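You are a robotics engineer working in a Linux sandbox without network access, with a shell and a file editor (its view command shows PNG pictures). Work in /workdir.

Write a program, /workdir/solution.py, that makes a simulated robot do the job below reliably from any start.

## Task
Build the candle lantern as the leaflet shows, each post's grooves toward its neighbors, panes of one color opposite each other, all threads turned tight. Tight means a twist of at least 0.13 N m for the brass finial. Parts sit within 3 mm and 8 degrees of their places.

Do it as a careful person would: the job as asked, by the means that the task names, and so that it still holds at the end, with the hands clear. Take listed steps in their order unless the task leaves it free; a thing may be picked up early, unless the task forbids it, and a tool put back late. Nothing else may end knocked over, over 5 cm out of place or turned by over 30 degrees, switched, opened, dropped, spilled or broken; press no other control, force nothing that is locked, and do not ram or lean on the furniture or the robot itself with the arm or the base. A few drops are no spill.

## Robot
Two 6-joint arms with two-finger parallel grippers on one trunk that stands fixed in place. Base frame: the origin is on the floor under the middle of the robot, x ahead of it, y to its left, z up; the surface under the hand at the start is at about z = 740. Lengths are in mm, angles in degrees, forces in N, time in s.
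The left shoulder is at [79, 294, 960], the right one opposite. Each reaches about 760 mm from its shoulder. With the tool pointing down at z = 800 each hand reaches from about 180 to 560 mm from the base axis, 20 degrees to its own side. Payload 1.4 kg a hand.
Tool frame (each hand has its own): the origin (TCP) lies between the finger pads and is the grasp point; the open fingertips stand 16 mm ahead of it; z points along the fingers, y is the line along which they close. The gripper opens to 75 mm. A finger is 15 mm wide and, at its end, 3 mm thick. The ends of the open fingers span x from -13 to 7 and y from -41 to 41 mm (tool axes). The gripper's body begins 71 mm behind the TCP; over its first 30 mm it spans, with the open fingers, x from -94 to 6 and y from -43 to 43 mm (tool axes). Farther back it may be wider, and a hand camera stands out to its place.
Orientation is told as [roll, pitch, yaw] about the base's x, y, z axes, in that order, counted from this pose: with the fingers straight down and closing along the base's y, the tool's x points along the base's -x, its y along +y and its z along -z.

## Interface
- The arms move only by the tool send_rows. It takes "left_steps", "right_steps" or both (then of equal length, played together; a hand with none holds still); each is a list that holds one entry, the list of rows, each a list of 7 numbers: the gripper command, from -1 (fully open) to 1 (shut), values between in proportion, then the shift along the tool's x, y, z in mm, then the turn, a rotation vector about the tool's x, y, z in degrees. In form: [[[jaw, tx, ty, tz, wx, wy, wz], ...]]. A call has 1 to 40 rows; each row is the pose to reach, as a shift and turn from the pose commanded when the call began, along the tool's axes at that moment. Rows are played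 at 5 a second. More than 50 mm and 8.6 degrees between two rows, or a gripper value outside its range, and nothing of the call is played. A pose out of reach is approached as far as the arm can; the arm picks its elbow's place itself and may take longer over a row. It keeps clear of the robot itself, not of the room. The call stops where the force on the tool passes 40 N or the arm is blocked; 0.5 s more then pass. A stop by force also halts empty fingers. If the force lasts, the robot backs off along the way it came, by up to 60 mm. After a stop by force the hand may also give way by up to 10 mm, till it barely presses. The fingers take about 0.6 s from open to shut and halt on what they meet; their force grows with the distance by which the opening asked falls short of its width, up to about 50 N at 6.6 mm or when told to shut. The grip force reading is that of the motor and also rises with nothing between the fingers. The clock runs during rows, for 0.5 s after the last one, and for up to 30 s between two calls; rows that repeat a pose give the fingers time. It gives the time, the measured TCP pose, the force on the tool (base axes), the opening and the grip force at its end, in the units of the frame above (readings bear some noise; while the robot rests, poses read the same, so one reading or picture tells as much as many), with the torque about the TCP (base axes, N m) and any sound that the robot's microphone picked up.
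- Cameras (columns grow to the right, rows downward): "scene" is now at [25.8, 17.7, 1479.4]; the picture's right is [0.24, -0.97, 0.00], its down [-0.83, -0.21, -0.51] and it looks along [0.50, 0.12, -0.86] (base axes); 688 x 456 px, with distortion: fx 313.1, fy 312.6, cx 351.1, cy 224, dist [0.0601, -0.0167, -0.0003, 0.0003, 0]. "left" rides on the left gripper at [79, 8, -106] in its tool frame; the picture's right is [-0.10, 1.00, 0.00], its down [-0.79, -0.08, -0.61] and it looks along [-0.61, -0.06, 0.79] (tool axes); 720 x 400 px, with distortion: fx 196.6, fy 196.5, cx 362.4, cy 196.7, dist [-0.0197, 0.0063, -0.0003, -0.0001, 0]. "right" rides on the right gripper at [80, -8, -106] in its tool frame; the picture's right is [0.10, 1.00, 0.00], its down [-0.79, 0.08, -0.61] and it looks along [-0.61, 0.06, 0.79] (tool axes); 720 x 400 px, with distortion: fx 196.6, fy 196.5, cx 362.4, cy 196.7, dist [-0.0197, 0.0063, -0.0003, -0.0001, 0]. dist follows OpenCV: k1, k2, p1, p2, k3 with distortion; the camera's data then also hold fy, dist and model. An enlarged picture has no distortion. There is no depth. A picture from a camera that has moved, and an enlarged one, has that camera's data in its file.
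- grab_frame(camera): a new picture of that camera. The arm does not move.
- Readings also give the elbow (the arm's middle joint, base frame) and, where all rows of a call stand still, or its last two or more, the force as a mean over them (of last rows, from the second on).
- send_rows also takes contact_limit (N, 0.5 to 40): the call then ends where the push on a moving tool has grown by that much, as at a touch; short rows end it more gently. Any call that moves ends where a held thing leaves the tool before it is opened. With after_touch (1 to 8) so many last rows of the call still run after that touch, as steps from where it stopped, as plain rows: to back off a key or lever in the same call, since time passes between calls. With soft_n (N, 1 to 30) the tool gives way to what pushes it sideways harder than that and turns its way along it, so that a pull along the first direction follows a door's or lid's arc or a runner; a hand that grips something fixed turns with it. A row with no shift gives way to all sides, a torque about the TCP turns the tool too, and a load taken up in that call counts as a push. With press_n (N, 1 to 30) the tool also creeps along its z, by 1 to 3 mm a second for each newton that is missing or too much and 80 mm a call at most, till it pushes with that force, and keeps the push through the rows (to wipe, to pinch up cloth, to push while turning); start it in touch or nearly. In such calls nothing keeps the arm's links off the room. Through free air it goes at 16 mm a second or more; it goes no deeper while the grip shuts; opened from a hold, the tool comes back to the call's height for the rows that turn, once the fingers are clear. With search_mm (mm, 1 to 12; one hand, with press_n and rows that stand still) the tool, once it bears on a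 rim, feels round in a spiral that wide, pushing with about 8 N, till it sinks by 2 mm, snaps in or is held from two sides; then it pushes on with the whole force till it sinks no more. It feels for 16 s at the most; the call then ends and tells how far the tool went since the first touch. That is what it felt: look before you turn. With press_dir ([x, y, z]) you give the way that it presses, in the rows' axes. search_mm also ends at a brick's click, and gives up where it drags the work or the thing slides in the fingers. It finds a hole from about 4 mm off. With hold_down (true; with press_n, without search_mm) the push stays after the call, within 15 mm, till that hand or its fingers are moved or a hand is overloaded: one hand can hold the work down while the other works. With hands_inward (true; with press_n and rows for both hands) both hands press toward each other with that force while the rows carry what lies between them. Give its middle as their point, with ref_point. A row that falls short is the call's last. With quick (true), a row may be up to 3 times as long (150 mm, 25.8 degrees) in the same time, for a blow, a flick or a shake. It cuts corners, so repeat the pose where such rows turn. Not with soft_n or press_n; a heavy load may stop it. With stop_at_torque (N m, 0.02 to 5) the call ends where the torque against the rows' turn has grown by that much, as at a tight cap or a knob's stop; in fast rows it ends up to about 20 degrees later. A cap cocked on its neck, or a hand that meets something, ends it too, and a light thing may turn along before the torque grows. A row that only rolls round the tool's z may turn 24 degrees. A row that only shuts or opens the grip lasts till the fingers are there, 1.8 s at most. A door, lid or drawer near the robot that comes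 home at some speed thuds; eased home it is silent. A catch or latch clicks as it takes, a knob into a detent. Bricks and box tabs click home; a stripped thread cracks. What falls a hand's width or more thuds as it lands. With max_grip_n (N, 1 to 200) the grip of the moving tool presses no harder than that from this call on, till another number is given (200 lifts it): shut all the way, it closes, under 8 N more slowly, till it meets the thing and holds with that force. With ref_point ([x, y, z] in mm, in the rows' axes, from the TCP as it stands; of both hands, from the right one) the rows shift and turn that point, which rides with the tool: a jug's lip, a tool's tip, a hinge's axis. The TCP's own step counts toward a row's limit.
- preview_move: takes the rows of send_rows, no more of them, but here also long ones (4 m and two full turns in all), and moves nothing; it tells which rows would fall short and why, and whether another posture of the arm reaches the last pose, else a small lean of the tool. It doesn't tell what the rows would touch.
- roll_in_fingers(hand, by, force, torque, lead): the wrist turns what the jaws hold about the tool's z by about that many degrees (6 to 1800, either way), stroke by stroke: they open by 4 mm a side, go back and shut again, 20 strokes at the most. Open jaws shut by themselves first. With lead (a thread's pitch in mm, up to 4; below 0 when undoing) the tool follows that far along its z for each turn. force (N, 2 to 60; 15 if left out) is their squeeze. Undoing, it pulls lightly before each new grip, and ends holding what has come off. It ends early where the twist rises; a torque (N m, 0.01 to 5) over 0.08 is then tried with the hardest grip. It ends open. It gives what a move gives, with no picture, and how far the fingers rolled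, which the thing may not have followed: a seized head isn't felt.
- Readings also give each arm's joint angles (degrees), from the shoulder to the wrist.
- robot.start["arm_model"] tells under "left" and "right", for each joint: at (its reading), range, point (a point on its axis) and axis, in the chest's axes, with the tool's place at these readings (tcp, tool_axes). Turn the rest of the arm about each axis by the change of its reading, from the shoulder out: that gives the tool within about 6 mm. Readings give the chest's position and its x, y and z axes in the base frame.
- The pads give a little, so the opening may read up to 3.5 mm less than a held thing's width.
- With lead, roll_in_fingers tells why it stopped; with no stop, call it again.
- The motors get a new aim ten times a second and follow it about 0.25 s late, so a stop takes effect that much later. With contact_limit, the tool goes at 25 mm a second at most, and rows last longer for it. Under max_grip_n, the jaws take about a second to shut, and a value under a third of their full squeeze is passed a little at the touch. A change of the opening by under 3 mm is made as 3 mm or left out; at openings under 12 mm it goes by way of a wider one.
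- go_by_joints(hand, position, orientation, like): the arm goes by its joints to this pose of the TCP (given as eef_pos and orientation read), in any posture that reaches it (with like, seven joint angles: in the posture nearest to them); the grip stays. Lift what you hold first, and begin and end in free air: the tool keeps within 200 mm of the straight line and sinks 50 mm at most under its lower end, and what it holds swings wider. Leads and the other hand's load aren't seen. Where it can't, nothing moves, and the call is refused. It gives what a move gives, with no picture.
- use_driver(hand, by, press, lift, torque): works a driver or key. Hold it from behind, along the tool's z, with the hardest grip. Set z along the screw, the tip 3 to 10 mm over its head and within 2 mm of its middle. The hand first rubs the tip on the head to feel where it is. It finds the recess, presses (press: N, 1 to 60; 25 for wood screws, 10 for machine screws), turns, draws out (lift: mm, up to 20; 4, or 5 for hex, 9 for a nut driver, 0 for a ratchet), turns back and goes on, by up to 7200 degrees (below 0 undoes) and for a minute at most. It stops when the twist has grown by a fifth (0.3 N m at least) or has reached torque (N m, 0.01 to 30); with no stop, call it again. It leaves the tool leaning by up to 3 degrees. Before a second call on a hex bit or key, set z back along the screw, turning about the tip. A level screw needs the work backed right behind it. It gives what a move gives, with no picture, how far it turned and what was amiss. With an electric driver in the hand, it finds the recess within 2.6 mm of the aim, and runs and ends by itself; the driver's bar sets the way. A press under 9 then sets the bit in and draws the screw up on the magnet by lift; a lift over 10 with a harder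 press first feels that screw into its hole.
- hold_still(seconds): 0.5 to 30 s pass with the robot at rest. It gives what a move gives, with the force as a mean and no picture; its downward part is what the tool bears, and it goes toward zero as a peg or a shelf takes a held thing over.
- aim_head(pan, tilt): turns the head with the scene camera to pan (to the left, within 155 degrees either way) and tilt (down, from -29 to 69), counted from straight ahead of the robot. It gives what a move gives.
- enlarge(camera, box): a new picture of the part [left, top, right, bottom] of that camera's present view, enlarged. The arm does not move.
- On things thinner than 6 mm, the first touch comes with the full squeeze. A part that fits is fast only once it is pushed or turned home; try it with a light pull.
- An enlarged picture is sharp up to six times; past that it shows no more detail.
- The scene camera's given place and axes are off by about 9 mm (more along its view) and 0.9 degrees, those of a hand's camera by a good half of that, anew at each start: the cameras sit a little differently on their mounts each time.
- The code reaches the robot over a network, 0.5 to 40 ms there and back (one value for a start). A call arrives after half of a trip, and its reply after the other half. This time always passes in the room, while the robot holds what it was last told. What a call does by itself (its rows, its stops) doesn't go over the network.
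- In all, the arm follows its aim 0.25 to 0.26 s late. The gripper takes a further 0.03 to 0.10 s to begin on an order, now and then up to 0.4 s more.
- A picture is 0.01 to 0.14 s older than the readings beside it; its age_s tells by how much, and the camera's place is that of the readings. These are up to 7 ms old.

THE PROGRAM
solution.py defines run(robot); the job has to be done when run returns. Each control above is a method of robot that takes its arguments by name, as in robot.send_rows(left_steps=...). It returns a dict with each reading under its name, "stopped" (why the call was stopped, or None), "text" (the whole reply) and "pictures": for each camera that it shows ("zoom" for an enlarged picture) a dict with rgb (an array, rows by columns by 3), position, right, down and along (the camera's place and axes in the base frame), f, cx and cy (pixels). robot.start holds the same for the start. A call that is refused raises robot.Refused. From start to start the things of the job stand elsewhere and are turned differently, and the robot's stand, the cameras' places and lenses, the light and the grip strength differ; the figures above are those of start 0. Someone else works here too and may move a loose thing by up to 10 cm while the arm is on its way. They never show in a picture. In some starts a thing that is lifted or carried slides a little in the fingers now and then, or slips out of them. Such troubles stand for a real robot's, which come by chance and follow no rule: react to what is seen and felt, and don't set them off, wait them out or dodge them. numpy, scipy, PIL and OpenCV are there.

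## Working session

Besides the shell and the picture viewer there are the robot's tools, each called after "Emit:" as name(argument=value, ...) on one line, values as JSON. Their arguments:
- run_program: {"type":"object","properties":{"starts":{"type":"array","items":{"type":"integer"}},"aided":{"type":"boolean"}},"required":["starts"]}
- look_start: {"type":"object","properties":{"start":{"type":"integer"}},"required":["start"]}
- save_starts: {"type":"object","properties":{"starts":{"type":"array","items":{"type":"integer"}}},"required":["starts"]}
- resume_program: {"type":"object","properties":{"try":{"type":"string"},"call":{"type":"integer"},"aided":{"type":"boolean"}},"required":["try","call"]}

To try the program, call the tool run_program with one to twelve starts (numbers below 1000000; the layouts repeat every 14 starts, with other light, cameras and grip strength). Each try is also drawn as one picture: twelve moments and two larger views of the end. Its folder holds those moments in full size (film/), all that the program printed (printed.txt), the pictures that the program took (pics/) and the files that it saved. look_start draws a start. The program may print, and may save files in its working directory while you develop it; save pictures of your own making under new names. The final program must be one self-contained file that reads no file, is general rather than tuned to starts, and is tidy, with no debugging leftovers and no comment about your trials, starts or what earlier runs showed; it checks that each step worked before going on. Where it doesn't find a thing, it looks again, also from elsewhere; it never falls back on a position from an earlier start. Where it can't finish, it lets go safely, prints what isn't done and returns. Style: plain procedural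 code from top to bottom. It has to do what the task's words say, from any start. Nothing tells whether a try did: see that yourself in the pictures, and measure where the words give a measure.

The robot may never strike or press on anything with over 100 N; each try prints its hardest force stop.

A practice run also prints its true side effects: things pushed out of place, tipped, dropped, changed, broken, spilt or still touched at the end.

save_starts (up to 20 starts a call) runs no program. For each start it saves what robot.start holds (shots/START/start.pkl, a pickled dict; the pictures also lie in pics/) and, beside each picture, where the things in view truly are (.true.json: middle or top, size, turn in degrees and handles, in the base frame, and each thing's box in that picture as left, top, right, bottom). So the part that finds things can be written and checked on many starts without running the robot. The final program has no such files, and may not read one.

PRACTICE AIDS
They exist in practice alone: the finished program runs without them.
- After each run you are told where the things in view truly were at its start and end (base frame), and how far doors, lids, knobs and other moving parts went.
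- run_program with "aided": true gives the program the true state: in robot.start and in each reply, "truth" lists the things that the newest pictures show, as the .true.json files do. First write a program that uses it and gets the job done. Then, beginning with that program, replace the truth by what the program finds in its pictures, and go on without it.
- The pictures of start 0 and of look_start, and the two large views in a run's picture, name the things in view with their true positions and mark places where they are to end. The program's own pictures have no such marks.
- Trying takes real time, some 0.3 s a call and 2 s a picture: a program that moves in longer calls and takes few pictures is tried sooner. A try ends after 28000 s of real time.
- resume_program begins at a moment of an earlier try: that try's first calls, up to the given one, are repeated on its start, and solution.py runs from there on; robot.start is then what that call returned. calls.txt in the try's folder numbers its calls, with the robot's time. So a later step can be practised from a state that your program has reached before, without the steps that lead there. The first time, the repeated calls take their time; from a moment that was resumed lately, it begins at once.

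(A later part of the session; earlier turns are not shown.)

```bash
cd /workdir/src && cat p9_job.py x_dev.py fake.py mk.sh t_n.py
```

```text
# ---------------------------------------------------------------- the job

QUARTERS = upright(yaw=np.arange(0., 360, 90))
ANY_TURN = upright(yaw=ALL_ROUND)
CUP_SEAT = pose((0, 0, RECESS_FLOOR))
CANDLE_SEAT = raised(CUP_SEAT, CUP_FLOOR)
POST_SEATS = QUARTERS @ pose((-ROD_PITCH, -ROD_PITCH, POCKET_FLOOR))
PANE_SEATS = QUARTERS @ pose((0, ROD_PITCH, BASE_TOP))
FRAME_SEAT = pose((0, 0, POCKET_FLOOR + POST_HEIGHT))
FINIAL_SEATS = raised(POST_SEATS, ROD_TOP - POCKET_FLOOR - ENTRY['finial'])
SITE_MIDDLE = np.array([335., 0, TABLE])
TWINS = {'post': QUARTERS[:1], 'frame': QUARTERS, 'pink pane': QUARTERS[::2], 'teal pane': QUARTERS[::2],
         'cup': ANY_TURN, 'candle': ANY_TURN, 'finial': ANY_TURN}


def need(body):
    if not found(body):
        raise Trouble('the %s is not in sight' % body.name)
    return body


def move_best(bodies, goal):
    """Carries the one of these bodies to the goal for which that is easiest. Gives whether there was a way."""
    bodies = [b for b in bodies if holder_of(b)] or [b for b in bodies if found(b)]
    plans = [(choose(body, goal), body) for body in bodies]
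    plans = [(plan, body) for plan, body in plans if plan]
    if plans:
        plan, body = min(plans, key=lambda pair: pair[0].cost)
        carry(body, goal, plan)
    return bool(plans)


def floor_points(ignore):
    """A search tree of the points of the table that things other than these stand over."""
    ignore = [b for root in ignore for b in family(root)]
    return cKDTree(np.vstack([apply(where(b), b.shape.skin)[:, :2] for b in things() if found(b) and not any(b is i for i in ignore)]))


def footprint(body, T):
    outline = line_points(rim(body.shape.box[:4, :2], 0), 12)[0]
    return apply(T, np.vstack([outline, outline * .5]))


def set_aside(body, keep_free):
    """Puts a body down on a free part of the table within easy reach."""
    places = WORK_AREA[(room_on_table(WORK_AREA) > body.shape.radius + 25) & (np.abs(distance_to_arms(WORK_AREA) - 370) < 130)]
    places = places[(np.abs(places - keep_free)[:, :2].max(1) > 115 + body.shape.radius) & (np.abs(places[:, 1]) < 470) & (places[:, 0] > 230)]
    room = floor_points([body]).query(places[:, :2])[0] - body.shape.radius
    costs = length(places - spot(body)) / 300 + np.maximum(70 - room, 0) / 20 + (np.abs(places[:, 1]) < 130) * (places[:, 0] > keep_free[0])
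    best = np.argsort(np.where(room > 12, costs, np.inf))[:160:20]
    best = best[room[best] > 12]
    turns = upright(yaw=yaw_of(where(body)) + ALL_ROUND[::2])
    goal = targets(None, pose(places[best])[:, None] @ turns, costs=np.repeat(costs[best], len(turns)))
    if not move_best([body], goal):
        raise Trouble('there is no way to set the %s aside' % body.name)


def choose_site():
    """A place for the base that both arms reach well and where few things have to make room."""
    base = world.bodies['base']
    sites = SITE_MIDDLE + np.stack(np.meshgrid(np.arange(-35, 90, 10), np.arange(-80, 81, 10), 0), -1).reshape(-1, 3)
    costs = (length(sites - SITE_MIDDLE) / 70) ** 2 + 100. * (room_on_table(footprint(base, pose(sites))).min(-1) < 12)
    for body in things():
        if body.parent is None and found(body) and body is not base:
            gap = site_gap(body, sites)
            if body.kind in ROUND + ('frame',):
                costs += 1.5 * (gap < 30)
            else:
                costs += 100. * (gap < 15) + (np.maximum(110 - gap, 0) / 50) ** 2
    return sites[costs.argmin()]


def site_gap(body, sites):
    return np.abs(footprint(body, where(body)) - sites[..., None, :])[..., :2].max(-1).min(-1) - 70


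def stand_base():
    """Brings the base to where both arms reach it, square to the robot."""
    base = need(world.bodies['base'])
    held = [load_of(hand) for hand in SIDE if load_of(hand)]
    if not held and length(spot(base) - world.site) < 25 and abs(wrap(yaw_of(where(base)), 90)) < 7:
        return False
    in_the_way = [b for b in things(*ROUND, 'frame') if found(b) and b.parent is None and site_gap(b, world.site) < 25]
    first = (held + in_the_way + [base])[0]
    if first is not base:
        set_aside(first, world.site)
    elif not move_best([base], targets(None, pose(world.site) @ QUARTERS)):
        raise Trouble('there is no way to move the base')
    return True


def in_lantern(*kinds):
    return [b for b in things(*kinds) if b.parent is world.bodies['base']]


def seated(body, seat):
    miss = miss_of(body, world.bodies['base'], seat @ TWINS[body.kind][np.abs(wrap(yaw_of(inverse(seat @ TWINS[body.kind]) @ body.local))).argmin()])
    sunk = 8 * (body.kind == 'finial')
    return length(miss[:2]) < 2.6 and -2.2 - sunk < miss[2] < 2.2 and length(miss[3:5]) < 5 and abs(miss[5]) < 6


def vacant(seats, parts):
    return np.array([seat for seat in seats if all(length(b.local[:2, 3] - seat[:2, 3]) > 30 for b in parts)]).reshape(-1, 4, 4)


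def fit_parts(kind, seats):
    """Sets the next part of this kind into one of the seats."""
    base = need(world.bodies['base'])
    right = [b for b in in_lantern(kind) if any(seated(b, seat) for seat in seats)]
    if len(right) == len(things(kind)):
        return False
    wrong = [b for b in in_lantern(kind) if not any(b is r for r in right)]
    loose = wrong or [b for b in things(kind) if b.parent is not base]
    goal = targets(base, vacant(seats, right)[:, None] @ TWINS[kind], ENTRY[kind])
    if not move_best(loose, goal):
        bring_nearer(need(max(loose, key=found)))
    return True


def bring_nearer(body):
    if body.parent is world.bodies['rack']:
        drag_rack()
    elif body.kind in ROUND + ('frame',):
        set_aside(body, spot(world.bodies['base']))
    else:
        raise Trouble('there is no way to reach the %s' % body.name)


def fit_posts():
    """Puts the next post on a rod, or turns one that is on its rod until its grooves face its neighbours."""
    base, posts = need(world.bodies['base']), in_lantern('post')
    for post in posts:
        seat = POST_SEATS[length(POST_SEATS[:, :2, 3] - post.local[:2, 3]).argmin()]
        if not seated(post, seat):
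            left = wrap(yaw_of(seat) - yaw_of(post.local))
            turns = [0] if abs(left) < 135 else [0, 90, -90]
            goal = targets(base, seat @ upright(yaw=np.array(turns, float)), 8, 2. * np.sign(np.abs(turns)), True)
            if not move_best([post], goal):
                raise Trouble('there is no way to turn the %s' % post.name)
            return True
    if len(posts) == 4:
        return False
    seats = vacant(POST_SEATS, posts)
    goal = targets(base, seats[:, None] @ QUARTERS, ENTRY['post'], np.tile((0, 3, 4, 3), len(seats)))
    if not move_best([b for b in things('post') if b.parent is not base], goal):
        raise Trouble('there is no way to bring a post')
    return True


def fit_panes(kind):
    """Panes of one colour go opposite each other."""
    sides = PANE_SEATS
    for pane in in_lantern(*PANES)[:1]:
        side = length(PANE_SEATS[:, :2, 3] - pane.local[:2, 3]).argmin()
        sides = PANE_SEATS[(side + (pane.kind != kind)) % 2::2]
    return fit_parts(kind, sides)


def rack_goal(ends, costs):
    """Those of the poses to which the rack can be dragged straight without touching anything."""
    rack = world.bodies['rack']
    ways = where(rack) @ from_six(to_six(inverse(where(rack)) @ ends)[:, None] * np.linspace(.2, 1, 5)[:, None])
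    points = footprint(rack, ways)
    gaps = floor_points([rack]).query(points[..., :2], distance_upper_bound=50)[0].min(-1)
    free = (gaps > np.linspace(4, 14, 5)).all(-1) & (room_on_table(points).min((1, 2)) > 5)
    best = np.argsort(np.where(free, costs, np.inf))[:min(free.sum(), 40)]
    return targets(None, ends[best], 0, costs[best], True)


def drag_rack():
    """Drags the rack just so far that all its panes are within reach."""
    rack = world.bodies['rack']
    moves = world.random.uniform(-1, 1, (1500, 3)) * (300, 300, 45) * world.random.uniform(.2, 1, (1500, 1))
    ends = upright(spot(rack) + moves * (1, 1, 0), yaw_of(where(rack)) + moves[:, 2])
    costs = length(moves * (1, 1, 3)) / 100
    grasps = pinches([(0, 0, PANE_HEIGHT - 12)], (0, 180), range(0, 50, 15), 0)
    for pane in family(rack)[1:]:
        picks = ends[:, None] @ pane.local @ grasps
        picks = np.stack([picks, raised(picks, 45)], -3)
        costs += np.min([strain(hand, picks).min(-1) for hand in SIDE], 0) / 2
    if not move_best([rack], rack_goal(ends[np.isfinite(costs)], costs[np.isfinite(costs)])):
        raise Trouble('there is no way to draw the rack nearer')


def return_rack():
    rack = need(world.bodies['rack'])
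    miss = miss_of(rack, None, world.rack_home)
    if length(miss[:2]) < 32 and abs(miss[5]) < 16 and not holder_of(rack):
        return False
    moves = world.random.uniform(-1, 1, (200, 3)) * (16, 16, 9)
    if not move_best([rack], rack_goal(world.rack_home @ upright(moves * (1, 1, 0), moves[:, 2]), length(moves) / 30)):
        raise Trouble('there is no way to push the rack back')
    return True


def prepare():
    first_survey()
    world.rack_home = where(world.bodies['rack'])
    for hand in SIDE:
        calibrate(hand)
    resurvey()
    world.site = choose_site()


STEPS = [('stand the base within reach', stand_base),
         ('set the cup into the recess', fit_parts, 'cup', CUP_SEAT[None]),
         ('stand the candle in the cup', fit_parts, 'candle', CANDLE_SEAT[None]),
         ('slide the posts onto the rods', fit_posts),
         ('slide in the pink panes', fit_panes, 'pink pane'),
         ('slide in the teal panes', fit_panes, 'teal pane'),
         ('put the rack back', return_rack),
         ('lay on the top frame', fit_parts, 'frame', FRAME_SEAT[None]),
         ('put on the finials', fit_parts, 'finial', FINIAL_SEATS)]


def run(robot):
    begin(robot)
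    prepare()
    for _, step, *arguments in STEPS:
        persist(step, *arguments)
    for hand in SIDE:
        park(hand)


# ---- dev hooks
import pickle, time, os
np.set_printoptions(precision=1, suppress=True, linewidth=200)
LOG = []; STATES = {}; DEV = Record(calls=0, t0=time.time(), pics=[], out=None)
def say(*a):
    if DEV.out: DEV.out.write('%4d %4.0fs ' % (DEV.calls, world.reply['clock']) + ' '.join(map(str, a)) + '\n'); DEV.out.flush()
def state():
    return pickle.dumps(dict(bodies={n: (b.kind, b.local, b.parent and b.parent.name, {k: v for k, v in vars(b).items() if k not in ('name', 'kind', 'local', 'parent', 'shape')}) for n, b in world.bodies.items()},
        arms={h: {k: (vars(v) if k == 'errors' else v) for k, v in vars(a).items() if k not in ('body', 'grip')} for h, a in world.arms.items()},
        lenses={c: vars(l) for c, l in world.lenses.items()}, reply={a: v for a, v in world.reply.items() if a not in ('pictures', 'text', 'truth')},
        rest={k: v for k, v in vars(world).items() if k not in ('bodies', 'arms', 'lenses', 'reply', 'robot', 'last', 'note', 'truth')}))
def restore(s):
    s = pickle.loads(s); world.bodies = {}; vars(world).update(s['rest']); world.reply = s['reply']; world.lenses = {c: Record(**l) for c, l in s['lenses'].items()}
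    for n, (k, T, p, x) in s['bodies'].items(): vars(add_body(n, k, T)).update(x)
    for n, (k, T, p, x) in s['bodies'].items(): world.bodies[n].parent = p and world.bodies[p]
    world.arms = {h: Record(**dict(a, errors=Record(**a['errors'])), body=world.bodies[h + ' hand'], grip=world.bodies[h + ' grip']) for h, a in s['arms'].items()}
    note_readings()
_command = command
def command(name, **k):
    r = _command(name, **k); DEV.calls += 1
    if 'truth' in r: world.truth = r['truth']
    if name == 'enlarge':
        p = r['pictures']['zoom']; DEV.pics.append(dict({a: p[a] for a in ('f', 'cx', 'cy', 'position', 'right', 'down', 'along')}, cam=k['camera'], rgb=cv2.imencode('.jpg', p['rgb'], [1, 93])[1]))
    else:
        snd = [l for l in r['text'].splitlines() if 'sound' in l.lower() or 'heard' in l.lower()]
        if r['stopped'] or snd: say('   STOP', r['stopped'], snd or '', *[world.arms[h].force for h in SIDE if h + '_steps' in k])
    return r
def traced(name, before=None, after=None, keep=False):
    f = globals()[name]
    def g(*a, **k):
        if before: say(name, *before(*a, **k))
        st, n, calls = keep and state(), len(DEV.pics), DEV.calls
        try:
            r = f(*a, **k)
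            if after: say('  ' + name, *after(r, *a, **k))
            return r
        except Trouble as t:
            say('  ' + name, 'TROUBLE', t); raise
        finally:
            if keep: LOG.append(dict(f=name, call=calls, args=[getattr(x, 'name', x if isinstance(x, str) else None) for x in a], state=st, pics=DEV.pics[n:], after=state()))
    globals()[name] = g
def dev_look(r, hand, subject):
    res = world.last[1]; arm = world.arms[hand]; load = load_of(hand); o = [hand[0], 'd%g' % world.last[2]]
    for b in {id(x): x for x in (load, subject and lineage(subject)[-1], subject) if x}.values(): o.append('%s %.2f/%d' % (b.name, res.share[b.name], res.count[b.name]))
    o += ['drift', to_six(inverse(tool_at0(hand)) @ hand_pose(hand))]
    if load: o += ['slide', to_six(arm.grip.local)]
    if load and getattr(DEV, 'goal', None): o += ['miss', miss_of(load, DEV.goal[0].parent, DEV.goal[1])]
    elif subject: o += ['at', to_six(subject.local)]
    return o
def tool_at0(hand): return arm_errors(hand, world.arms[hand].errors.values).root @ chain(hand, world.arms[hand].joints)[0]
def dev_carry(body, goal, plan):
    DEV.goal = (goal, plan.target); STATES[DEV.calls] = state()
    return body.name, plan.hand, 'tilt %.0f cost %.1f' % (np.degrees(np.arccos(np.clip(-plan.grasp[2, 2], -1, 1))), plan.cost), 'to', to_six(plan.target), 'real %d' % (time.time() - DEV.t0)
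def dev_start():
    DEV.out = open('trace.txt', 'w')
    traced('look', None, dev_look, True); traced('carry', dev_carry); traced('regroup', lambda: ())
    traced('find', None, lambda r, p, b: (b.name, spot(b), np.array(world.note) * 100)); traced('resurvey', None, None, True)
    traced('feel_way', None, lambda r, h, T, s, l: ('left %.1f' % r, world.arms[h].force)); traced('take', None, lambda r, b, p: ('width', world.arms[p.hand].opening))
    traced('calibrate', None, lambda r, h: (world.arms[h].errors.values,)); traced('travel'); traced('sight_marks', None, lambda r, *a: (r and round(r.share, 2),))
    traced('persist', lambda step, *a: (step.__name__, STATES.__setitem__(DEV.calls, state()) or ''))
    for n, a in globals().get('MORE', {}).items(): traced(n, *a)
def dump():
    pickle.dump(dict(log=LOG, states=STATES), open('log.pkl', 'wb')); say('END real %d' % (time.time() - DEV.t0))
_astray = astray
def astray(hand, aim):
    r = _astray(hand, aim)
    if r: say('   ASTRAY', to_six(inverse(aim) @ read_pose(hand)), solve_joints(hand, aim), world.arms[hand].readings, world.reply['text'][:200].replace('\n', '|'))
    return r
_run = run
def run(robot):
    dev_start()
    try: _run(robot)
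    finally: dump()
def from_truth(t):
    g = lambda n: [x for x in t if n in x['name']]
    at = lambda x, z=0: upright([x['centre'][0], x['centre'][1], TABLE + z], x['yaw'])
    for n in ('base', 'frame', 'cup', 'pillar'):
        for x in g(n): add_body(n.replace('pillar', 'candle'), n.replace('pillar', 'candle'), at(x))
    for i, x in enumerate(g('finial')): add_body('finial %d' % i, 'finial', at(x))
    for n, par, z in (('grooved', 'holder', 12), ('pane', 'rack', 8)):
        if not g(n): continue
        p = add_body(par, par, upright([*np.mean([x['centre'] for x in g(n)], 0)[:2], TABLE], g(n)[0]['yaw']))
        for i, x in enumerate(g(n)):
            k = 'post' if n == 'grooved' else x['name']
            b = add_body('%s %d' % (k, i), k, at(x, z)); attach(b, p)
            if z == 8: y = min(SLOTS, key=lambda y: abs(y - b.local[1, 3])); b.local = pose((0, y, 8), about([1, 0, 0], -2.2 * np.sign(b.local[1, 3] - y)))
def draw(picture, bodies=None, scale=1, pixels=4):
    im = cv2.resize(np.clip(picture.rgb, 0, 255).astype(np.uint8), None, fx=scale, fy=scale, interpolation=cv2.INTER_CUBIC); faces = blockers(picture)
    for b in bodies or things():
        seen, n = edges_in(picture, b, faces, pixels)
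        for x, y in np.round((project(picture, seen) + .5) * scale - .5).astype(int): im[y, x] = (0, 255, 255) if 'teal' not in b.kind else (255, 0, 0)
    return im
import pickle, json, glob
def lib(extra=''):
    src = ''.join(open(f).read() for f in sorted(glob.glob('/workdir/src/p[0-9]*.py'))) + open('/workdir/src/x_dev.py').read() + extra
    open('/tmp/lib.py', 'w').write(src); return compile(src, '/tmp/lib.py', 'exec')
class Fake:
    "kinematic stand-in for the robot"
    def __init__(s, n, g):
        s.g = g; s.start = pickle.load(open(f'/workdir/shots/{n}/start.pkl', 'rb')); s.r = {k: v for k, v in s.start.items() if k != 'pictures'}
        s.start['truth'] = json.load(open(f'/workdir/shots/{n}/pics/000_scene.true.json'))['things']; s.rows = 0
    def send_rows(s, **k):
        g = s.g; np = g['np']
        for h in ('left', 'right'):
            if h + '_steps' in k:
                rows = np.array(k[h + '_steps'][0]); s.rows += len(rows); P = g['from_six'](np.vstack([np.zeros(6), rows[:, 1:]])); d = g['to_six'](g['inverse'](P[:-1]) @ P[1:])
                m = 3 if k.get('quick') else 1
                assert g['length'](d[:, :3]).max() < 50 * m and g['length'](d[:, 3:]).max() < 8.6 * m
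                T = g['world'].arms[h].aim @ P[-1]
                s.r[h + '_eef_pos'] = T[:3, 3].tolist(); s.r[h + '_orientation'] = g['Rotation'].from_matrix(T[:3, :3] @ g['FINGERS_DOWN']).as_euler('xyz', degrees=True).tolist()
                s.r[h + '_grip_width'] = (1 - rows[-1, 0]) * 37.5 if rows[-1, 0] < 1 else getattr(s, 'grip', 0); s.r['clock'] += .5 + .2 * len(rows)
        return dict(s.r, stopped=None)
import sys; sys.path.insert(0, '/workdir/dev')
from vw import sheet
import cv2, numpy as np
np.set_printoptions(precision=2, suppress=True, linewidth=170)
def load(run, start):
    d = pickle.load(open(f'/workdir/runs/{run:03d}_start{start}/log.pkl', 'rb'))
    for p in d['log']: p['rgb'] = cv2.imdecode(p['rgb'], 1)
    return d
class Rec:
    def __init__(s, d): s.start = d['start']
class Crop:
    "serves scene enlargements from logged 6x tiles"
    def __init__(s, d, g):
        s.g = g; L = d['log']; s.T = [p for p in L if p['tag'] == 'tile']; s.r = dict(L[0]['r']); s.start = dict(d['start'], **s.r); s.full = L[0]; s.n = 0
        s.truth = max([p['truth'] for p in L[:25]], key=len)
    def aim_head(s, **k): return s.r
    hold_still = aim_head
    def enlarge(s, camera, box):
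        s.n += 1; lens = s.g['world'].lenses[camera]; u = (np.reshape(box, (2, 2)) - lens.centre) / lens.f; u = np.array([[u[i, 0], u[j, 1]] for i in (0, 1) for j in (0, 1)])
        u = u / (1 + lens.k1 * (u ** 2).sum(1, keepdims=True) * .9); lo, hi = u.min(0), u.max(0); f = min(np.array([688, 452]) / (hi - lo)); c = np.array([344, 226]) - (lo + hi) / 2 * f
        im = np.zeros((452, 688, 3), np.uint8)
        for t in [s.full] + s.T:
            k = f / t['f']; src = cv2.GaussianBlur(t['rgb'], (0, 0), .35 / k) if k < .7 else t['rgb']
            cv2.warpAffine(src, np.array([[k, 0, c[0] - k * t['cx']], [0, k, c[1] - k * t['cy']]]), (688, 452), im, borderMode=cv2.BORDER_TRANSPARENT)
        return dict(pictures=dict(zoom=dict(s.full, rgb=im, f=f, cx=c[0], cy=c[1])))
cd /workdir/src; cat p[0-9]*.py x_dev.py $1 > ../solution.py; python3 -m py_compile ../solution.py
# dry run of the planning on all layouts with a kinematic robot and perfect sight
from fake import *
exec(lib()); command=_command
look=lambda h,s:None; face_grooves=lambda p,b:0; rest=lambda s=.5:None; resurvey=lambda:None
_sj=set_jaws
def set_jaws(h,o,rows=1,**k):
    _sj(h,o,rows,**k)
    if o==0: world.robot.grip=HANDLING[world.next.kind].width; world.robot.r[h+'_grip_width']=world.robot.grip; world.reply=world.robot.r; note_readings()
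_carry=carry
def carry(body,goal,plan):
    world.next=body; g=plan.grasp; world.o+=' %s:%s%d/%.0f%s'%(body.kind[:2],plan.hand[0],np.degrees(np.arccos(-g[2,2]+1e-9*np.sign(g[2,2]))),plan.cost,'*' if goal.direct else '' if goal.parent else '^'); _carry(body,goal,plan); body.local=plan.target
def regroup(): raise SystemError
for S in map(int,sys.argv[1:]):
    R=Fake(S,globals()); begin(R); t=time.time(); from_truth(R.start['truth']); world.o=''
    world.table=ConvexHull(rectangle(350,600,560,50) if S!=8 else np.array([(285,-35),(700,380),(1000,0),(400,-700),(150,-500)])).equations
    for n in ('frame','cup','candle'):
        if n not in world.bodies: add_body(n,n,upright((420,-380,740)))
    try:
        for h in SIDE: park(h)
        world.rack_home=where(world.bodies['rack']); world.site=choose_site()
        for _,step,*a in STEPS: persist(step,*a)
    except SystemError as e: world.o+=' FAIL '
    print('L%d'%S,world.site[:2],'%ds'%(time.time()-t),'sim %d'%R.r['clock'],world.o,flush=True)
```

```bash
cd /workdir/runs && wc 015_*/trace.txt && grep -v 'travel\|sight_marks' 015_start42/trace.txt | cut -c1-230 | head -150
```

```text
  244  4924 25967 015_start42/trace.txt
   86  1108  5982 015_start44/trace.txt
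  264  5576 28823 015_start47/trace.txt
  594 11608 60772 total
  10    9s   find rack [433.5 417.5 740. ] [   91.3    75.4 76700. ]
  11    9s   find holder [564.3 -40.3 740. ] [   94.    79. 96000.]
  12    9s   find base [507.6 212.6 740. ] [   93.4    88.4 51400. ]
  13    9s   find frame [360.5 -20.8 740. ] [   89.8    90.2 44200. ]
  14    9s   find leaflet [718.5  64.8 740. ] [   71.2    92.4 73500. ]
  15    9s   find cup [609.5 369.3 740. ] [   90.5    85.6 10500. ]
  16    9s   find candle [354.9 229.9 740. ] [  81.5   92.3 9200. ]
  17    9s   find finial 0 [ 421.7 -207.5  740. ] [  88.3   82.9 7700. ]
  18    9s   find finial 1 [621.6  88.9 740. ] [  80.5   89.3 7700. ]
  19    9s   find finial 2 [ 504.2 -210.7  740. ] [  89.6   84.2 7700. ]
  20    9s   find finial 3 [ 676.2 -164.6  740. ] [  83.1   84.5 6500. ]
  48   67s   calibrate [ 0.2  0.4  0.1  3.5 -0.9 -0.8 21.6 -0.7  0.  -0.1 -0.7 -0.   4.  -4.8 -1.   0.2  0.2 -0.  -0.   0.   0.1  0.2  0.2  0.  -0.   0.   0.   0.2  0.2  0. ]
  75  113s   calibrate [ 0.1  0.2  0.8  4.5  0.6 -1.7 29.5 -2.1 -1.9 -0.2 -1.2  0.   2.6  1.4 -1.2 -0.1  0.1 -0.1  0.   0.1  0.1  0.2  0.1  0.   0.   0.   0.   0.3  0.2  0. ]
  87  114s persist stand_base 
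  87  114s carry frame right tilt 10 cost 3.6 to [ 372.  -380.   740.    -0.    -0.  -120.2] real 112
  92  126s   look r d1 frame 0.92/794 drift [-1.  -0.2 -1.4  0.  -0.2 -0.1] at [ 362.1  -22.3  740.    -0.     0.  -120.3]
  94  128s   feel_way left 0.0 [-0.2 -0.3 -0.6]
  95  129s   feel_way left 0.0 [-0.5  0.1  0.5]
  97  131s   take width 31.3
 102  137s   look r d1 frame 0.90/662 drift [-0.2 -0.4  0.2 -0.1  0.1  0.1] slide [ 0.5  0.4 -0.4 -0.  -0.1  0. ] miss [ 1.8  0.2 23.1 -0.4 -0.  -0.3]
 103  139s   feel_way left 0.0 [-0.2  0.  -0.6]
 104  141s    STOP stopped in row 6 (right hand): the force on the tool changed by as much as was asked; the commanded pose now lies on the row's line, as far along as the tool got  [ 0.3  0.4 -1.6]
 104  141s   feel_way left 2.2 [ 0.3  0.4 -1.6]
 109  145s   look r d1 frame 0.92/687 drift [-0.5 -0.4  0.3 -0.2  0.1  0.2] at [ 373.  -379.9  740.     0.     0.  -120.2]
 109  145s carry base left tilt 20 cost 0.1 to [330.   0. 740.  -0.  -0. -90.] real 136
 115  157s   look l d1 base 0.94/1020 drift [-0.5 -0.2 -0.6 -0.1 -0.  -0.1] at [506.  209.5 740.   -0.   -0.  -87.3]
 117  161s   feel_way left 0.0 [-0.3 -0.3  0.6]
 118  162s   feel_way left 0.0 [-0.8  0.4  0. ]
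 120  164s   take width 4.3
 125  171s   look l d1 base 0.92/906 drift [-0.4  0.7 -0.2 -0.3  0.1 -0. ] slide [ 0.5 -0.8 -0.1 -0.3  0.1  0.1] miss [-9.6  0.3 68.3  0.7  1.7 -0.1]
 126  175s   feel_way left 0.0 [-0.4 -0.5 -3.1]
 127  177s    STOP stopped in row 6 (left hand): the force on the tool changed by as much as was asked; the commanded pose now lies on the row's line, as far along as the tool got  [-0.5  1.3 -1.8]
 128  178s    STOP stopped in row 4 (left hand): the force on the tool changed by as much as was asked; the commanded pose now lies on the row's line, as far along as the tool got  [ 0.9 -0.9 -0.3]
 128  178s   feel_way left 6.4 [ 0.9 -0.9 -0.3]
 133  182s   look l d1 base 0.93/977 drift [-0.6  1.6  0.1 -0.2  0.  -0.1] at [331.    7.2 740.    0.   -0.  -90.6]
 133  182s persist fit_parts 
 133  182s carry cup left tilt 25 cost 2.1 to [   0.    0.   16.   -0.   -0. -105.] real 168
 138  189s   look l d1 cup 0.78/388 drift [-1.4  2.  -1.  -0.   0.2 -0. ] at [ 609.6  369.1  740.     0.     0.  -150. ]
 140  191s   feel_way left 0.0 [-1.2  0.9  0.1]
 141  193s   feel_way left 0.0 [ 0.  -0.6 -0.1]
 143  195s   take width 49.7
 148  203s   look l d1 cup 0.80/141 base 0.91/798 drift [-0.4  0.2  0.2 -0.1 -0.   0. ] slide [-1.2 -1.4  1.   0.6 -0.2  0.8] miss [ -1.5   1.3 148.9   0.4   0.4   0. ]
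 149  210s   feel_way left 0.0 [ 0.7 -0.2 -1.5]
 152  211s   look l d1 cup 0.90/84 base 0.94/508 drift [-1.7  0.4  0.7 -0.2  0.   0. ] slide [-0.9 -1.5  0.9  0.6 -0.1  0.7] miss [ 0.5  1.9 20.2  0.4 -0.  -0. ]
 156  213s   look l d1 cup 0.88/83 base 0.92/485 drift [-2.   0.5  0.9 -0.2  0.1 -0. ] slide [-1.1 -1.6  1.3  0.4  0.2  1.1] miss [ 1.3  2.6  9.5  0.3 -0.5 -0. ]
 160  216s   look l d1 cup 0.82/83 base 0.92/479 drift [-1.8  0.6  1.2 -0.3  0.1 -0. ] slide [-1.  -1.6  1.2  0.5  0.8  1.1] miss [ 2.6  3.3  7.9  1.  -0.7 -0. ]
 164  218s   look l d1 cup 0.87/83 base 0.95/476 drift [-1.6  0.6  1.2 -0.2  0.2 -0. ] slide [-0.7 -1.6  0.7  0.3  0.3  1. ] miss [ 2.3  3.2  8.4  0.4 -0.2 -0. ]
 166  220s    STOP stopped in row 5 (left hand): the force on the tool changed by as much as was asked; the commanded pose now lies on the row's line, as far along as the tool got  [-0.9  1.  -0.4]
 167  222s    STOP stopped in row 3 (left hand): the force on the tool changed by as much as was asked; the commanded pose now lies on the row's line, as far along as the tool got  [ 0.1 -0.6  1.3]
 167  222s   feel_way left 5.0 [ 0.1 -0.6  1.3]
 170  223s   look l d1 cup 0.84/83 base 0.95/468 drift [-0.6  0.1  0.6 -0.2  0.1  0. ] slide [-0.8 -1.7  0.8  0.3  0.8  1. ] miss [ 1.2  3.9  3.7  0.9 -0.4  0. ]
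 175  226s   look l d1 cup 0.90/78 base 0.92/470 drift [-1.9  0.6  0.9 -0.2  0.1 -0. ] slide [-1.2 -1.7  1.2  0.2  0.7  1.1] miss [-0.3  0.1  7.7 -0.2  0.2  0. ]
 177  229s    STOP stopped in row 5 (left hand): the force on the tool changed by as much as was asked; the commanded pose now lies on the row's line, as far along as the tool got  [ 0.6 -0.4  1.6]
 177  229s   feel_way left 1.4 [ 0.6 -0.4  1.6]
 180  230s   look l d1 cup 0.82/61 base 0.94/447 drift [-1.9  0.6  0.9 -0.3  0.1 -0. ] slide [-1.4 -1.7  1.4  0.3  0.   1.2] miss [-0.6  0.   0.4 -0.8  0.7 -0. ]
 181  231s    STOP stopped in row 2 (left hand): the force on the tool changed by as much as was asked; the commanded pose now lies on the row's line, as far along as the tool got  [ 0.4  1.3 -0.4]
 181  231s   feel_way left 2.4 [ 0.4  1.3 -0.4]
 186  237s   look l d1 base 0.93/799 cup 0.94/122 drift [-0.2  0.3  0.4 -0.1  0.1  0. ] at [   0.5    0.1   15.8   -0.1    1.4 -105. ]
 186  237s persist fit_parts 
 186  237s carry candle left tilt 30 cost 0.3 to [  0.   0.  19.   0.   0. 120.] real 230
 191  241s   look l d1 candle 0.81/214 drift [ 0.1 -0.3 -0.1  0.   0.1 -0. ] at [ 355.1  230.   740.     0.     0.  -150. ]
 193  244s   feel_way left 0.0 [-1.   0.3  0.5]
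 194  245s   feel_way left 0.0 [0.2 0.9 0.2]
 196  248s   take width 38.9
 201  258s   look l d1 candle 0.69/118 base 0.91/882 drift [ 0.1  1.  -0.1  0.1  0.1  0. ] slide [-0.7 -1.2 -0.4  0.9  0.1  0.1] miss [  0.8   1.4 115.2   0.4   0.6   0. ]
 202  262s   feel_way left 0.0 [-0.3  0.1 -0.5]
 205  263s   look l d1 candle 0.86/92 base 0.88/764 drift [ 0.7  1.6 -0.6  0.1  0.1 -0.1] slide [-1.1 -1.6 -0.3  0.7  1.1  0.7] miss [ 1.4  0.9 29.5  0.1 -0.6  0. ]
 209  266s   look l d1 candle 0.78/74 base 0.90/684 drift [-0.1  1.3 -0.3  0.1  0.1 -0. ] slide [-1.1 -1.8 -0.6  0.6  0.7  0.9] miss [-0.2 -0.  19.6 -0.3  0.3 -0. ]
 211  269s   feel_way left 0.0 [ 0.3  0.9 -1.1]
 214  270s   look l d1 candle 0.79/39 base 0.91/745 drift [ 0.   1.4 -0.4  0.2  0.1 -0. ] slide [-0.8 -1.9  0.   0.7  1.   0.9] miss [ 0.4  0.2  5.5 -0.   0.2 -0. ]
 215  272s    STOP stopped in row 6 (left hand): the force on the tool changed by as much as was asked; the commanded pose now lies on the row's line, as far along as the tool got  [-0.5  0.8  0.3]
 215  272s   feel_way left 3.3 [-0.5  0.8  0.3]
 220  277s   look l d1 base 0.88/900 candle 0.95/112 drift [ 0.5  1.1  0.1  0.1  0.1 -0. ] at [  0.3   0.3  19.3  -0.3   0.2 119.6]
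 220  277s persist fit_posts 
 220  277s carry post 2 right tilt 25 cost 0.2 to [ 50. -50.  15.   0.   0.  90.] real 269
 226  292s   look r d1 holder 0.90/376 post 2 0.95/315 drift [ 1.3  0.3 -1.7 -0.2 -0.2  0. ] at [24.9 -0.3 12.  -0.2  0.   0.2]
 228  296s   feel_way left 0.0 [1.9 1.3 0.3]
 229  297s   feel_way left 0.0 [0.  0.6 0.1]
 231  300s   take width 19.4
 236  306s   look r d1 post 2 0.90/384 base 0.93/727 drift [-0.8 -0.4 -0.3  0.1 -0.1 -0.1] slide [-0.1  1.3  0.2  0.4  0.  -0.8] miss [  1.    0.6 160.8  -0.   -0.5   0.8]
 240  309s   look r d1 post 2 0.74/425 base 0.94/692 drift [-1.1  0.1 -0.2  0.  -0.1 -0.2] slide [-1.   1.4  1.2  0.7  0.8 -0.2] miss [ -2.8  -1.6 148.4  -0.9   0.1  -0.3]
 244  312s   look r d1 post 2 0.92/428 base 0.93/698 drift [-1.1  0.2 -0.1  0.  -0.1 -0.3] slide [-0.   1.5  0.2  0.6  0.1 -0.6] miss [ -1.3  -1.4 149.1   0.4   0.2   0.5]
 248  314s   look r d1 post 2 0.77/429 base 0.94/699 drift [-0.5 -0.8 -0.5  0.2  0.  -0.1] slide [-0.8  1.5  0.9  0.8  0.7 -0.1] miss [ -1.   -1.2 149.   -0.8  -0.1  -0.4]
 250  317s    STOP stopped in row 4 (right hand): the force on the tool changed by as much as was asked; the commanded pose now lies on the row's line, as far along as the tool got  [-0.1 -0.6 -0.1]
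 250  317s   feel_way left 8.7 [-0.1 -0.6 -0.1]
 253  318s   look r d1 post 2 0.72/429 base 0.93/707 drift [-1.1  0.1 -0.3  0.  -0.1 -0.2] slide [-1.   1.4  1.3  0.6  0.8 -0.5] miss [ -4.4  -1.1 144.   -0.3   0.3   0.8]
 258  321s   look r d1 post 2 0.72/433 base 0.92/730 drift [-1.4  0.3 -0.2 -0.  -0.1 -0.3] slide [-1.1  1.5  1.4  0.6  1.  -0.3] miss [ -0.    0.7 148.1   0.    0.    0.2]
 260  324s   feel_way left 0.0 [-0.3  1.8  0.2]
 263  325s   look r d1 post 2 0.93/338 base 0.94/709 drift [-0.9 -0.2 -0.2  0.1 -0.1 -0.2] slide [-0.1  1.4  0.1  0.5  0.1 -0.4] miss [  0.2  -0.  136.6   0.8   0.2   0.2]
 264  332s   feel_way left 0.0 [-0.2 -0.4  0.2]
 265  333s    STOP stopped in row 6 (right hand): the force on the tool changed by as much as was asked; the commanded pose now lies on the row's line, as far along as the tool got  [-1.9 -0.7  0.6]
 265  333s   feel_way left 3.5 [-1.9 -0.7  0.6]
 270  337s   look r d1 base 0.95/663 post 2 0.77/385 drift [-0.7 -1.   0.2  0.1 -0.1 -0.1] at [ 49.3 -50.3  15.7   0.1  -0.   89.4]
 270  337s carry post 0 left tilt 30 cost 0.3 to [-50. -50.  15.   0.   0.   0.] real 342
 276  353s   look l d1 holder 0.90/375 post 0 0.80/220 drift [-0.5  0.3 -1.3  0.3 -0.   0.1] at [-75.   -0.2  12.1  -0.2  -0.   -1.1]
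 278  356s   feel_way left 0.0 [ 1.8 -1.   0.2]
 279  357s   feel_way left 0.0 [ 0.   0.8 -0.4]
 281  360s   take width 19.4
 286  366s   look l d1 post 0 0.90/357 base 0.93/552 drift [-0.3  0.3  0.4  0.   0.1 -0. ] slide [ 0.7 -1.8 -1.   0.2 -0.2  0.2] miss [  5.4  -2.5 156.3  -0.3  -0.2  -0.1]
 290  369s   look l d1 post 0 0.93/351 base 0.93/514 drift [0.2 0.  0.3 0.2 0.1 0. ] slide [ 0.4 -2.  -0.7  0.1  0.1  0.3] miss [  2.3  -2.6 146.4  -0.5  -0.2  -0.2]
 294  371s   look l d1 post 0 0.94/355 base 0.93/514 drift [ 0.3  0.2  0.3  0.2  0.1 -0. ] slide [ 0.3 -2.2 -0.4  0.1  0.1  0.5] miss [  2.2  -2.6 146.2  -0.6  -0.2  -0.4]
 298  374s   look l d1 post 0 0.94/353 base 0.92/514 drift [0.5 0.1 0.4 0.2 0.1 0. ] slide [ 0.  -2.2 -0.1  0.1  0.2  0.4] miss [  1.4  -3.4 146.4  -0.8  -0.2  -0. ]
 300  376s    STOP stopped in row 3 (left hand): the force on the tool changed by as much as was asked; the commanded pose now lies on the row's line, as far along as the tool got  [ 0.2 -0.3 -1.8]
 300  376s   feel_way left 8.3 [ 0.2 -0.3 -1.8]
 303  377s   look l d1 post 0 0.94/339 base 0.93/512 drift [ 0.4 -0.1  0.3  0.3  0.1  0. ] slide [-0.1 -2.2 -0.   0.1  0.4  0.3] miss [  1.3  -3.3 144.   -0.6  -0.6   0.1]
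 308  380s   look l d1 post 0 0.93/328 base 0.93/522 drift [-0.2  0.8  0.6  0.1 -0.  -0.1] slide [-0.2 -2.2  0.   0.2  0.4  0.5] miss [ -1.4   1.1 148.2   0.1   0.2   0.1]
 312  383s   look l d1 post 0 0.91/328 base 0.93/516 drift [-0.4  1.   0.7  0.1 -0.  -0.2] slide [-0.1 -2.2 -0.   0.2  0.3  0.6] miss [ -0.7   0.9 147.8   0.2   0.2  -0. ]
 314  386s   feel_way left 0.0 [ 0.4 -0.9 -0.2]
 317  387s   look l d1 post 0 0.90/265 base 0.94/527 drift [ 0.   0.4  0.7  0.2  0.  -0.1] slide [ 0.1 -2.2 -0.3  0.3  0.2  0.7] miss [ -0.4   0.4 135.7   0.1   0.3  -0.1]
 318  394s   feel_way left 0.0 [ 0.4 -0.1  0.5]
 319  395s    STOP stopped in row 6 (left hand): the force on the tool changed by as much as was asked; the commanded pose now lies on the row's line, as far along as the tool got  [-0.8  0.1 -0.6]
 319  395s   feel_way left 4.2 [-0.8  0.1 -0.6]
 324  399s   look l d1 base 0.92/524 post 0 0.81/206 drift [-0.1  0.4  0.9  0.2  0.  -0. ] at [-50.5 -49.   15.9   0.5  -0.    1.4]
 324  399s carry post 1 left tilt 40 cost 0.5 to [-50.  50.  15.  -0.  -0. -90.] real 417
 329  403s   look l d1 holder 0.94/283 post 1 0.94/277 drift [-1.6  1.1 -0.7  0.1 -0.2  0. ] at [-25.1  -0.3  12.9   0.1  -0.   -1. ]
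 331  406s   feel_way left 0.0 [-1.2  0.5  0.7]
 332  407s   feel_way left 0.0 [-1.6  1.2 -0.3]
 334  410s   take width 19.4
 339  417s   look l d1 post 1 0.71/376 base 0.94/350 drift [-0.3  0.3  0.1 -0.1  0.   0. ] slide [-0.1  0.6  0.5  0.3 -0.1  0.1] miss [ -0.6   2.7 158.7  -0.1   0.4   0.3]
 343  420s   look l d1 post 1 0.77/368 base 0.93/403 drift [-0.3  0.4  0.2 -0.1  0.   0.1] slide [ 0.2  0.8 -0.1  0.4 -0.2  0.1] miss [  1.8  -1.1 149.1  -0.4   0.3   0.2]
 347  422s   look l d1 post 1 0.78/367 base 0.92/403 drift [-0.2  0.4  0.1 -0.1  0.1  0.1] slide [ 0.2  0.9 -0.2  0.4 -0.2  0. ] miss [  1.9  -1.2 149.2  -0.4   0.3   0.2]
 351  424s   look l d1 post 1 0.80/365 base 0.93/403 drift [-0.2  0.4  0.2 -0.2  0.1  0.1] slide [ 0.2  0.9 -0.2  0.4 -0.2 -0. ] miss [  1.9  -1.2 149.1  -0.4   0.3   0.3]
 353  428s   feel_way left 0.0 [ 1.7 -0.1 -0.2]
 356  429s   look l d1 post 1 0.78/365 base 0.93/398 drift [-0.5  0.6  0.4 -0.1  0.   0.1] slide [ 0.3  1.  -0.2  0.5 -0.2  0. ] miss [  0.8  -0.6 137.1  -0.3   0.3   0.1]
 357  435s   feel_way left 0.0 [-0.1 -0.2  0.1]
 358  437s    STOP stopped in row 6 (left hand): the force on the tool changed by as much as was asked; the commanded pose now lies on the row's line, as far along as the tool got  [ 0.3 -0.5  1.5]
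 358  437s   feel_way left 3.7 [ 0.3 -0.5  1.5]
 363  441s   look l d1 base 0.90/466 post 1 0.75/459 drift [ 0.   1.4  0.3 -0.1  0.   0.1] at [-50.4  50.8  15.9   0.1   0.1 -89.5]
 363  441s carry post 3 right tilt 35 cost 3.4 to [50. 50. 15.  0.  0. 90.] real 472
 369  454s   look r d1 holder 0.79/345 post 3 0.94/357 drift [-1.   1.9 -1.2 -0.3 -0.2  0. ] at [74.9  0.1 11.8 -0.1  0.  -0.5]
 371  457s   feel_way left 0.0 [ 0.9 -0.1  0.5]
 372  458s   feel_way left 0.0 [ 1.4  0.1 -0.1]
 374  461s   take width 19.4
 379  467s   look r d1 post 3 0.78/280 base 0.91/360 drift [-0.1 -0.6 -0.1  0.2 -0.1 -0.1] slide [-0.8 -2.3 -0.3  0.5  0.6 -0.3] miss [  7.7  -4.  158.5  -0.5  -0.9  -0.9]
 383  470s   look r d1 post 3 0.85/239 base 0.89/349 drift [ 0.1 -0.8 -0.3  0.2 -0.1 -0.1] slide [-0.3 -2.5 -1.   0.4  0.2 -0.1] miss [  3.5  -2.9 147.7   0.4  -0.4  -0.7]
 387  472s   look r d1 post 3 0.85/237 base 0.90/346 drift [ 0.  -1.  -0.5  0.3 -0.1 -0.1] slide [-0.5 -2.6 -0.7  0.5  0.4  0.1] miss [  4.   -1.8 148.9   0.2  -0.5  -0.8]
 391  475s   look r d1 post 3 0.89/271 base 0.89/349 drift [-0.1 -0.9 -0.5  0.2 -0.1 -0.1] slide [-0.4 -2.7 -0.8  0.9  0.3  0.5] miss [  3.4  -2.3 148.8   0.2  -0.5  -1. ]
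 393  478s    STOP stopped in row 4 (right hand): the force on the tool changed by as much as was asked; the commanded pose now lies on the row's line, as far along as the tool got  [-0.2 -0.3  0.6]
 394  479s    STOP stopped in row 3 (right hand): the force on the tool changed by as much as was asked; the commanded pose now lies on the row's line, as far along as the tool got  [1.5 0.2 0.5]
 394  479s   feel_way left 8.4 [1.5 0.2 0.5]
 397  480s   look r d1 post 3 0.87/343 base 0.90/346 drift [-0.3 -0.9 -0.5  0.2 -0.2 -0.1] slide [-0.5 -2.8 -0.7  1.3  0.8  1.5] miss [  2.7  -3.  143.9  -0.4  -0.1  -1.5]
 402  483s   look r d1 post 3 0.87/341 base 0.91/349 drift [-0.  -1.1 -0.7  0.3 -0.1 -0.1] slide [-0.1 -3.  -1.2  1.4  0.5  1.8] miss [  1.3   0.8 148.    0.5   0.1  -0. ]
 406  486s   look r d1 post 3 0.86/343 base 0.91/347 drift [ 0.  -0.8 -0.9  0.3 -0.1 -0.1] slide [-0.1 -3.  -1.2  1.5  0.5  2. ] miss [  0.8   1.3 147.5   0.3   0.1   0.1]
 410  488s   look r d1 post 3 0.87/343 base 0.91/348 drift [ 0.  -0.8 -0.9  0.2 -0.1 -0.1] slide [-0.  -3.  -1.3  1.6  0.5  2.1] miss [  0.7   1.3 147.5   0.4   0.1   0.1]
 412  491s   feel_way left 0.0 [ 0.1  0.3 -0.4]
 415  492s   look r d1 post 3 0.75/344 base 0.91/339 drift [ 0.3 -1.1 -0.6  0.2 -0.  -0.1] slide [-0.  -2.7 -1.3  2.3  0.6  1.8] miss [  1.3   0.3 133.5  -0.   -0.4   0.3]
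 416  499s   feel_way left 0.0 [-0.4 -0.5  1.6]
 417  500s    STOP stopped in row 5 (right hand): the force on the tool changed by as much as was asked; the commanded pose now lies on the row's line, as far along as the tool got  [-1.7 -1.3  1. ]
 418  501s    STOP stopped in row 3 (right hand): the force on the tool changed by as much as was asked; the commanded pose now lies on the row's line, as far along as the tool got  [-1.3 -0.6 -1.2]
 418  501s   feel_way left 5.2 [-1.3 -0.6 -1.2]
```

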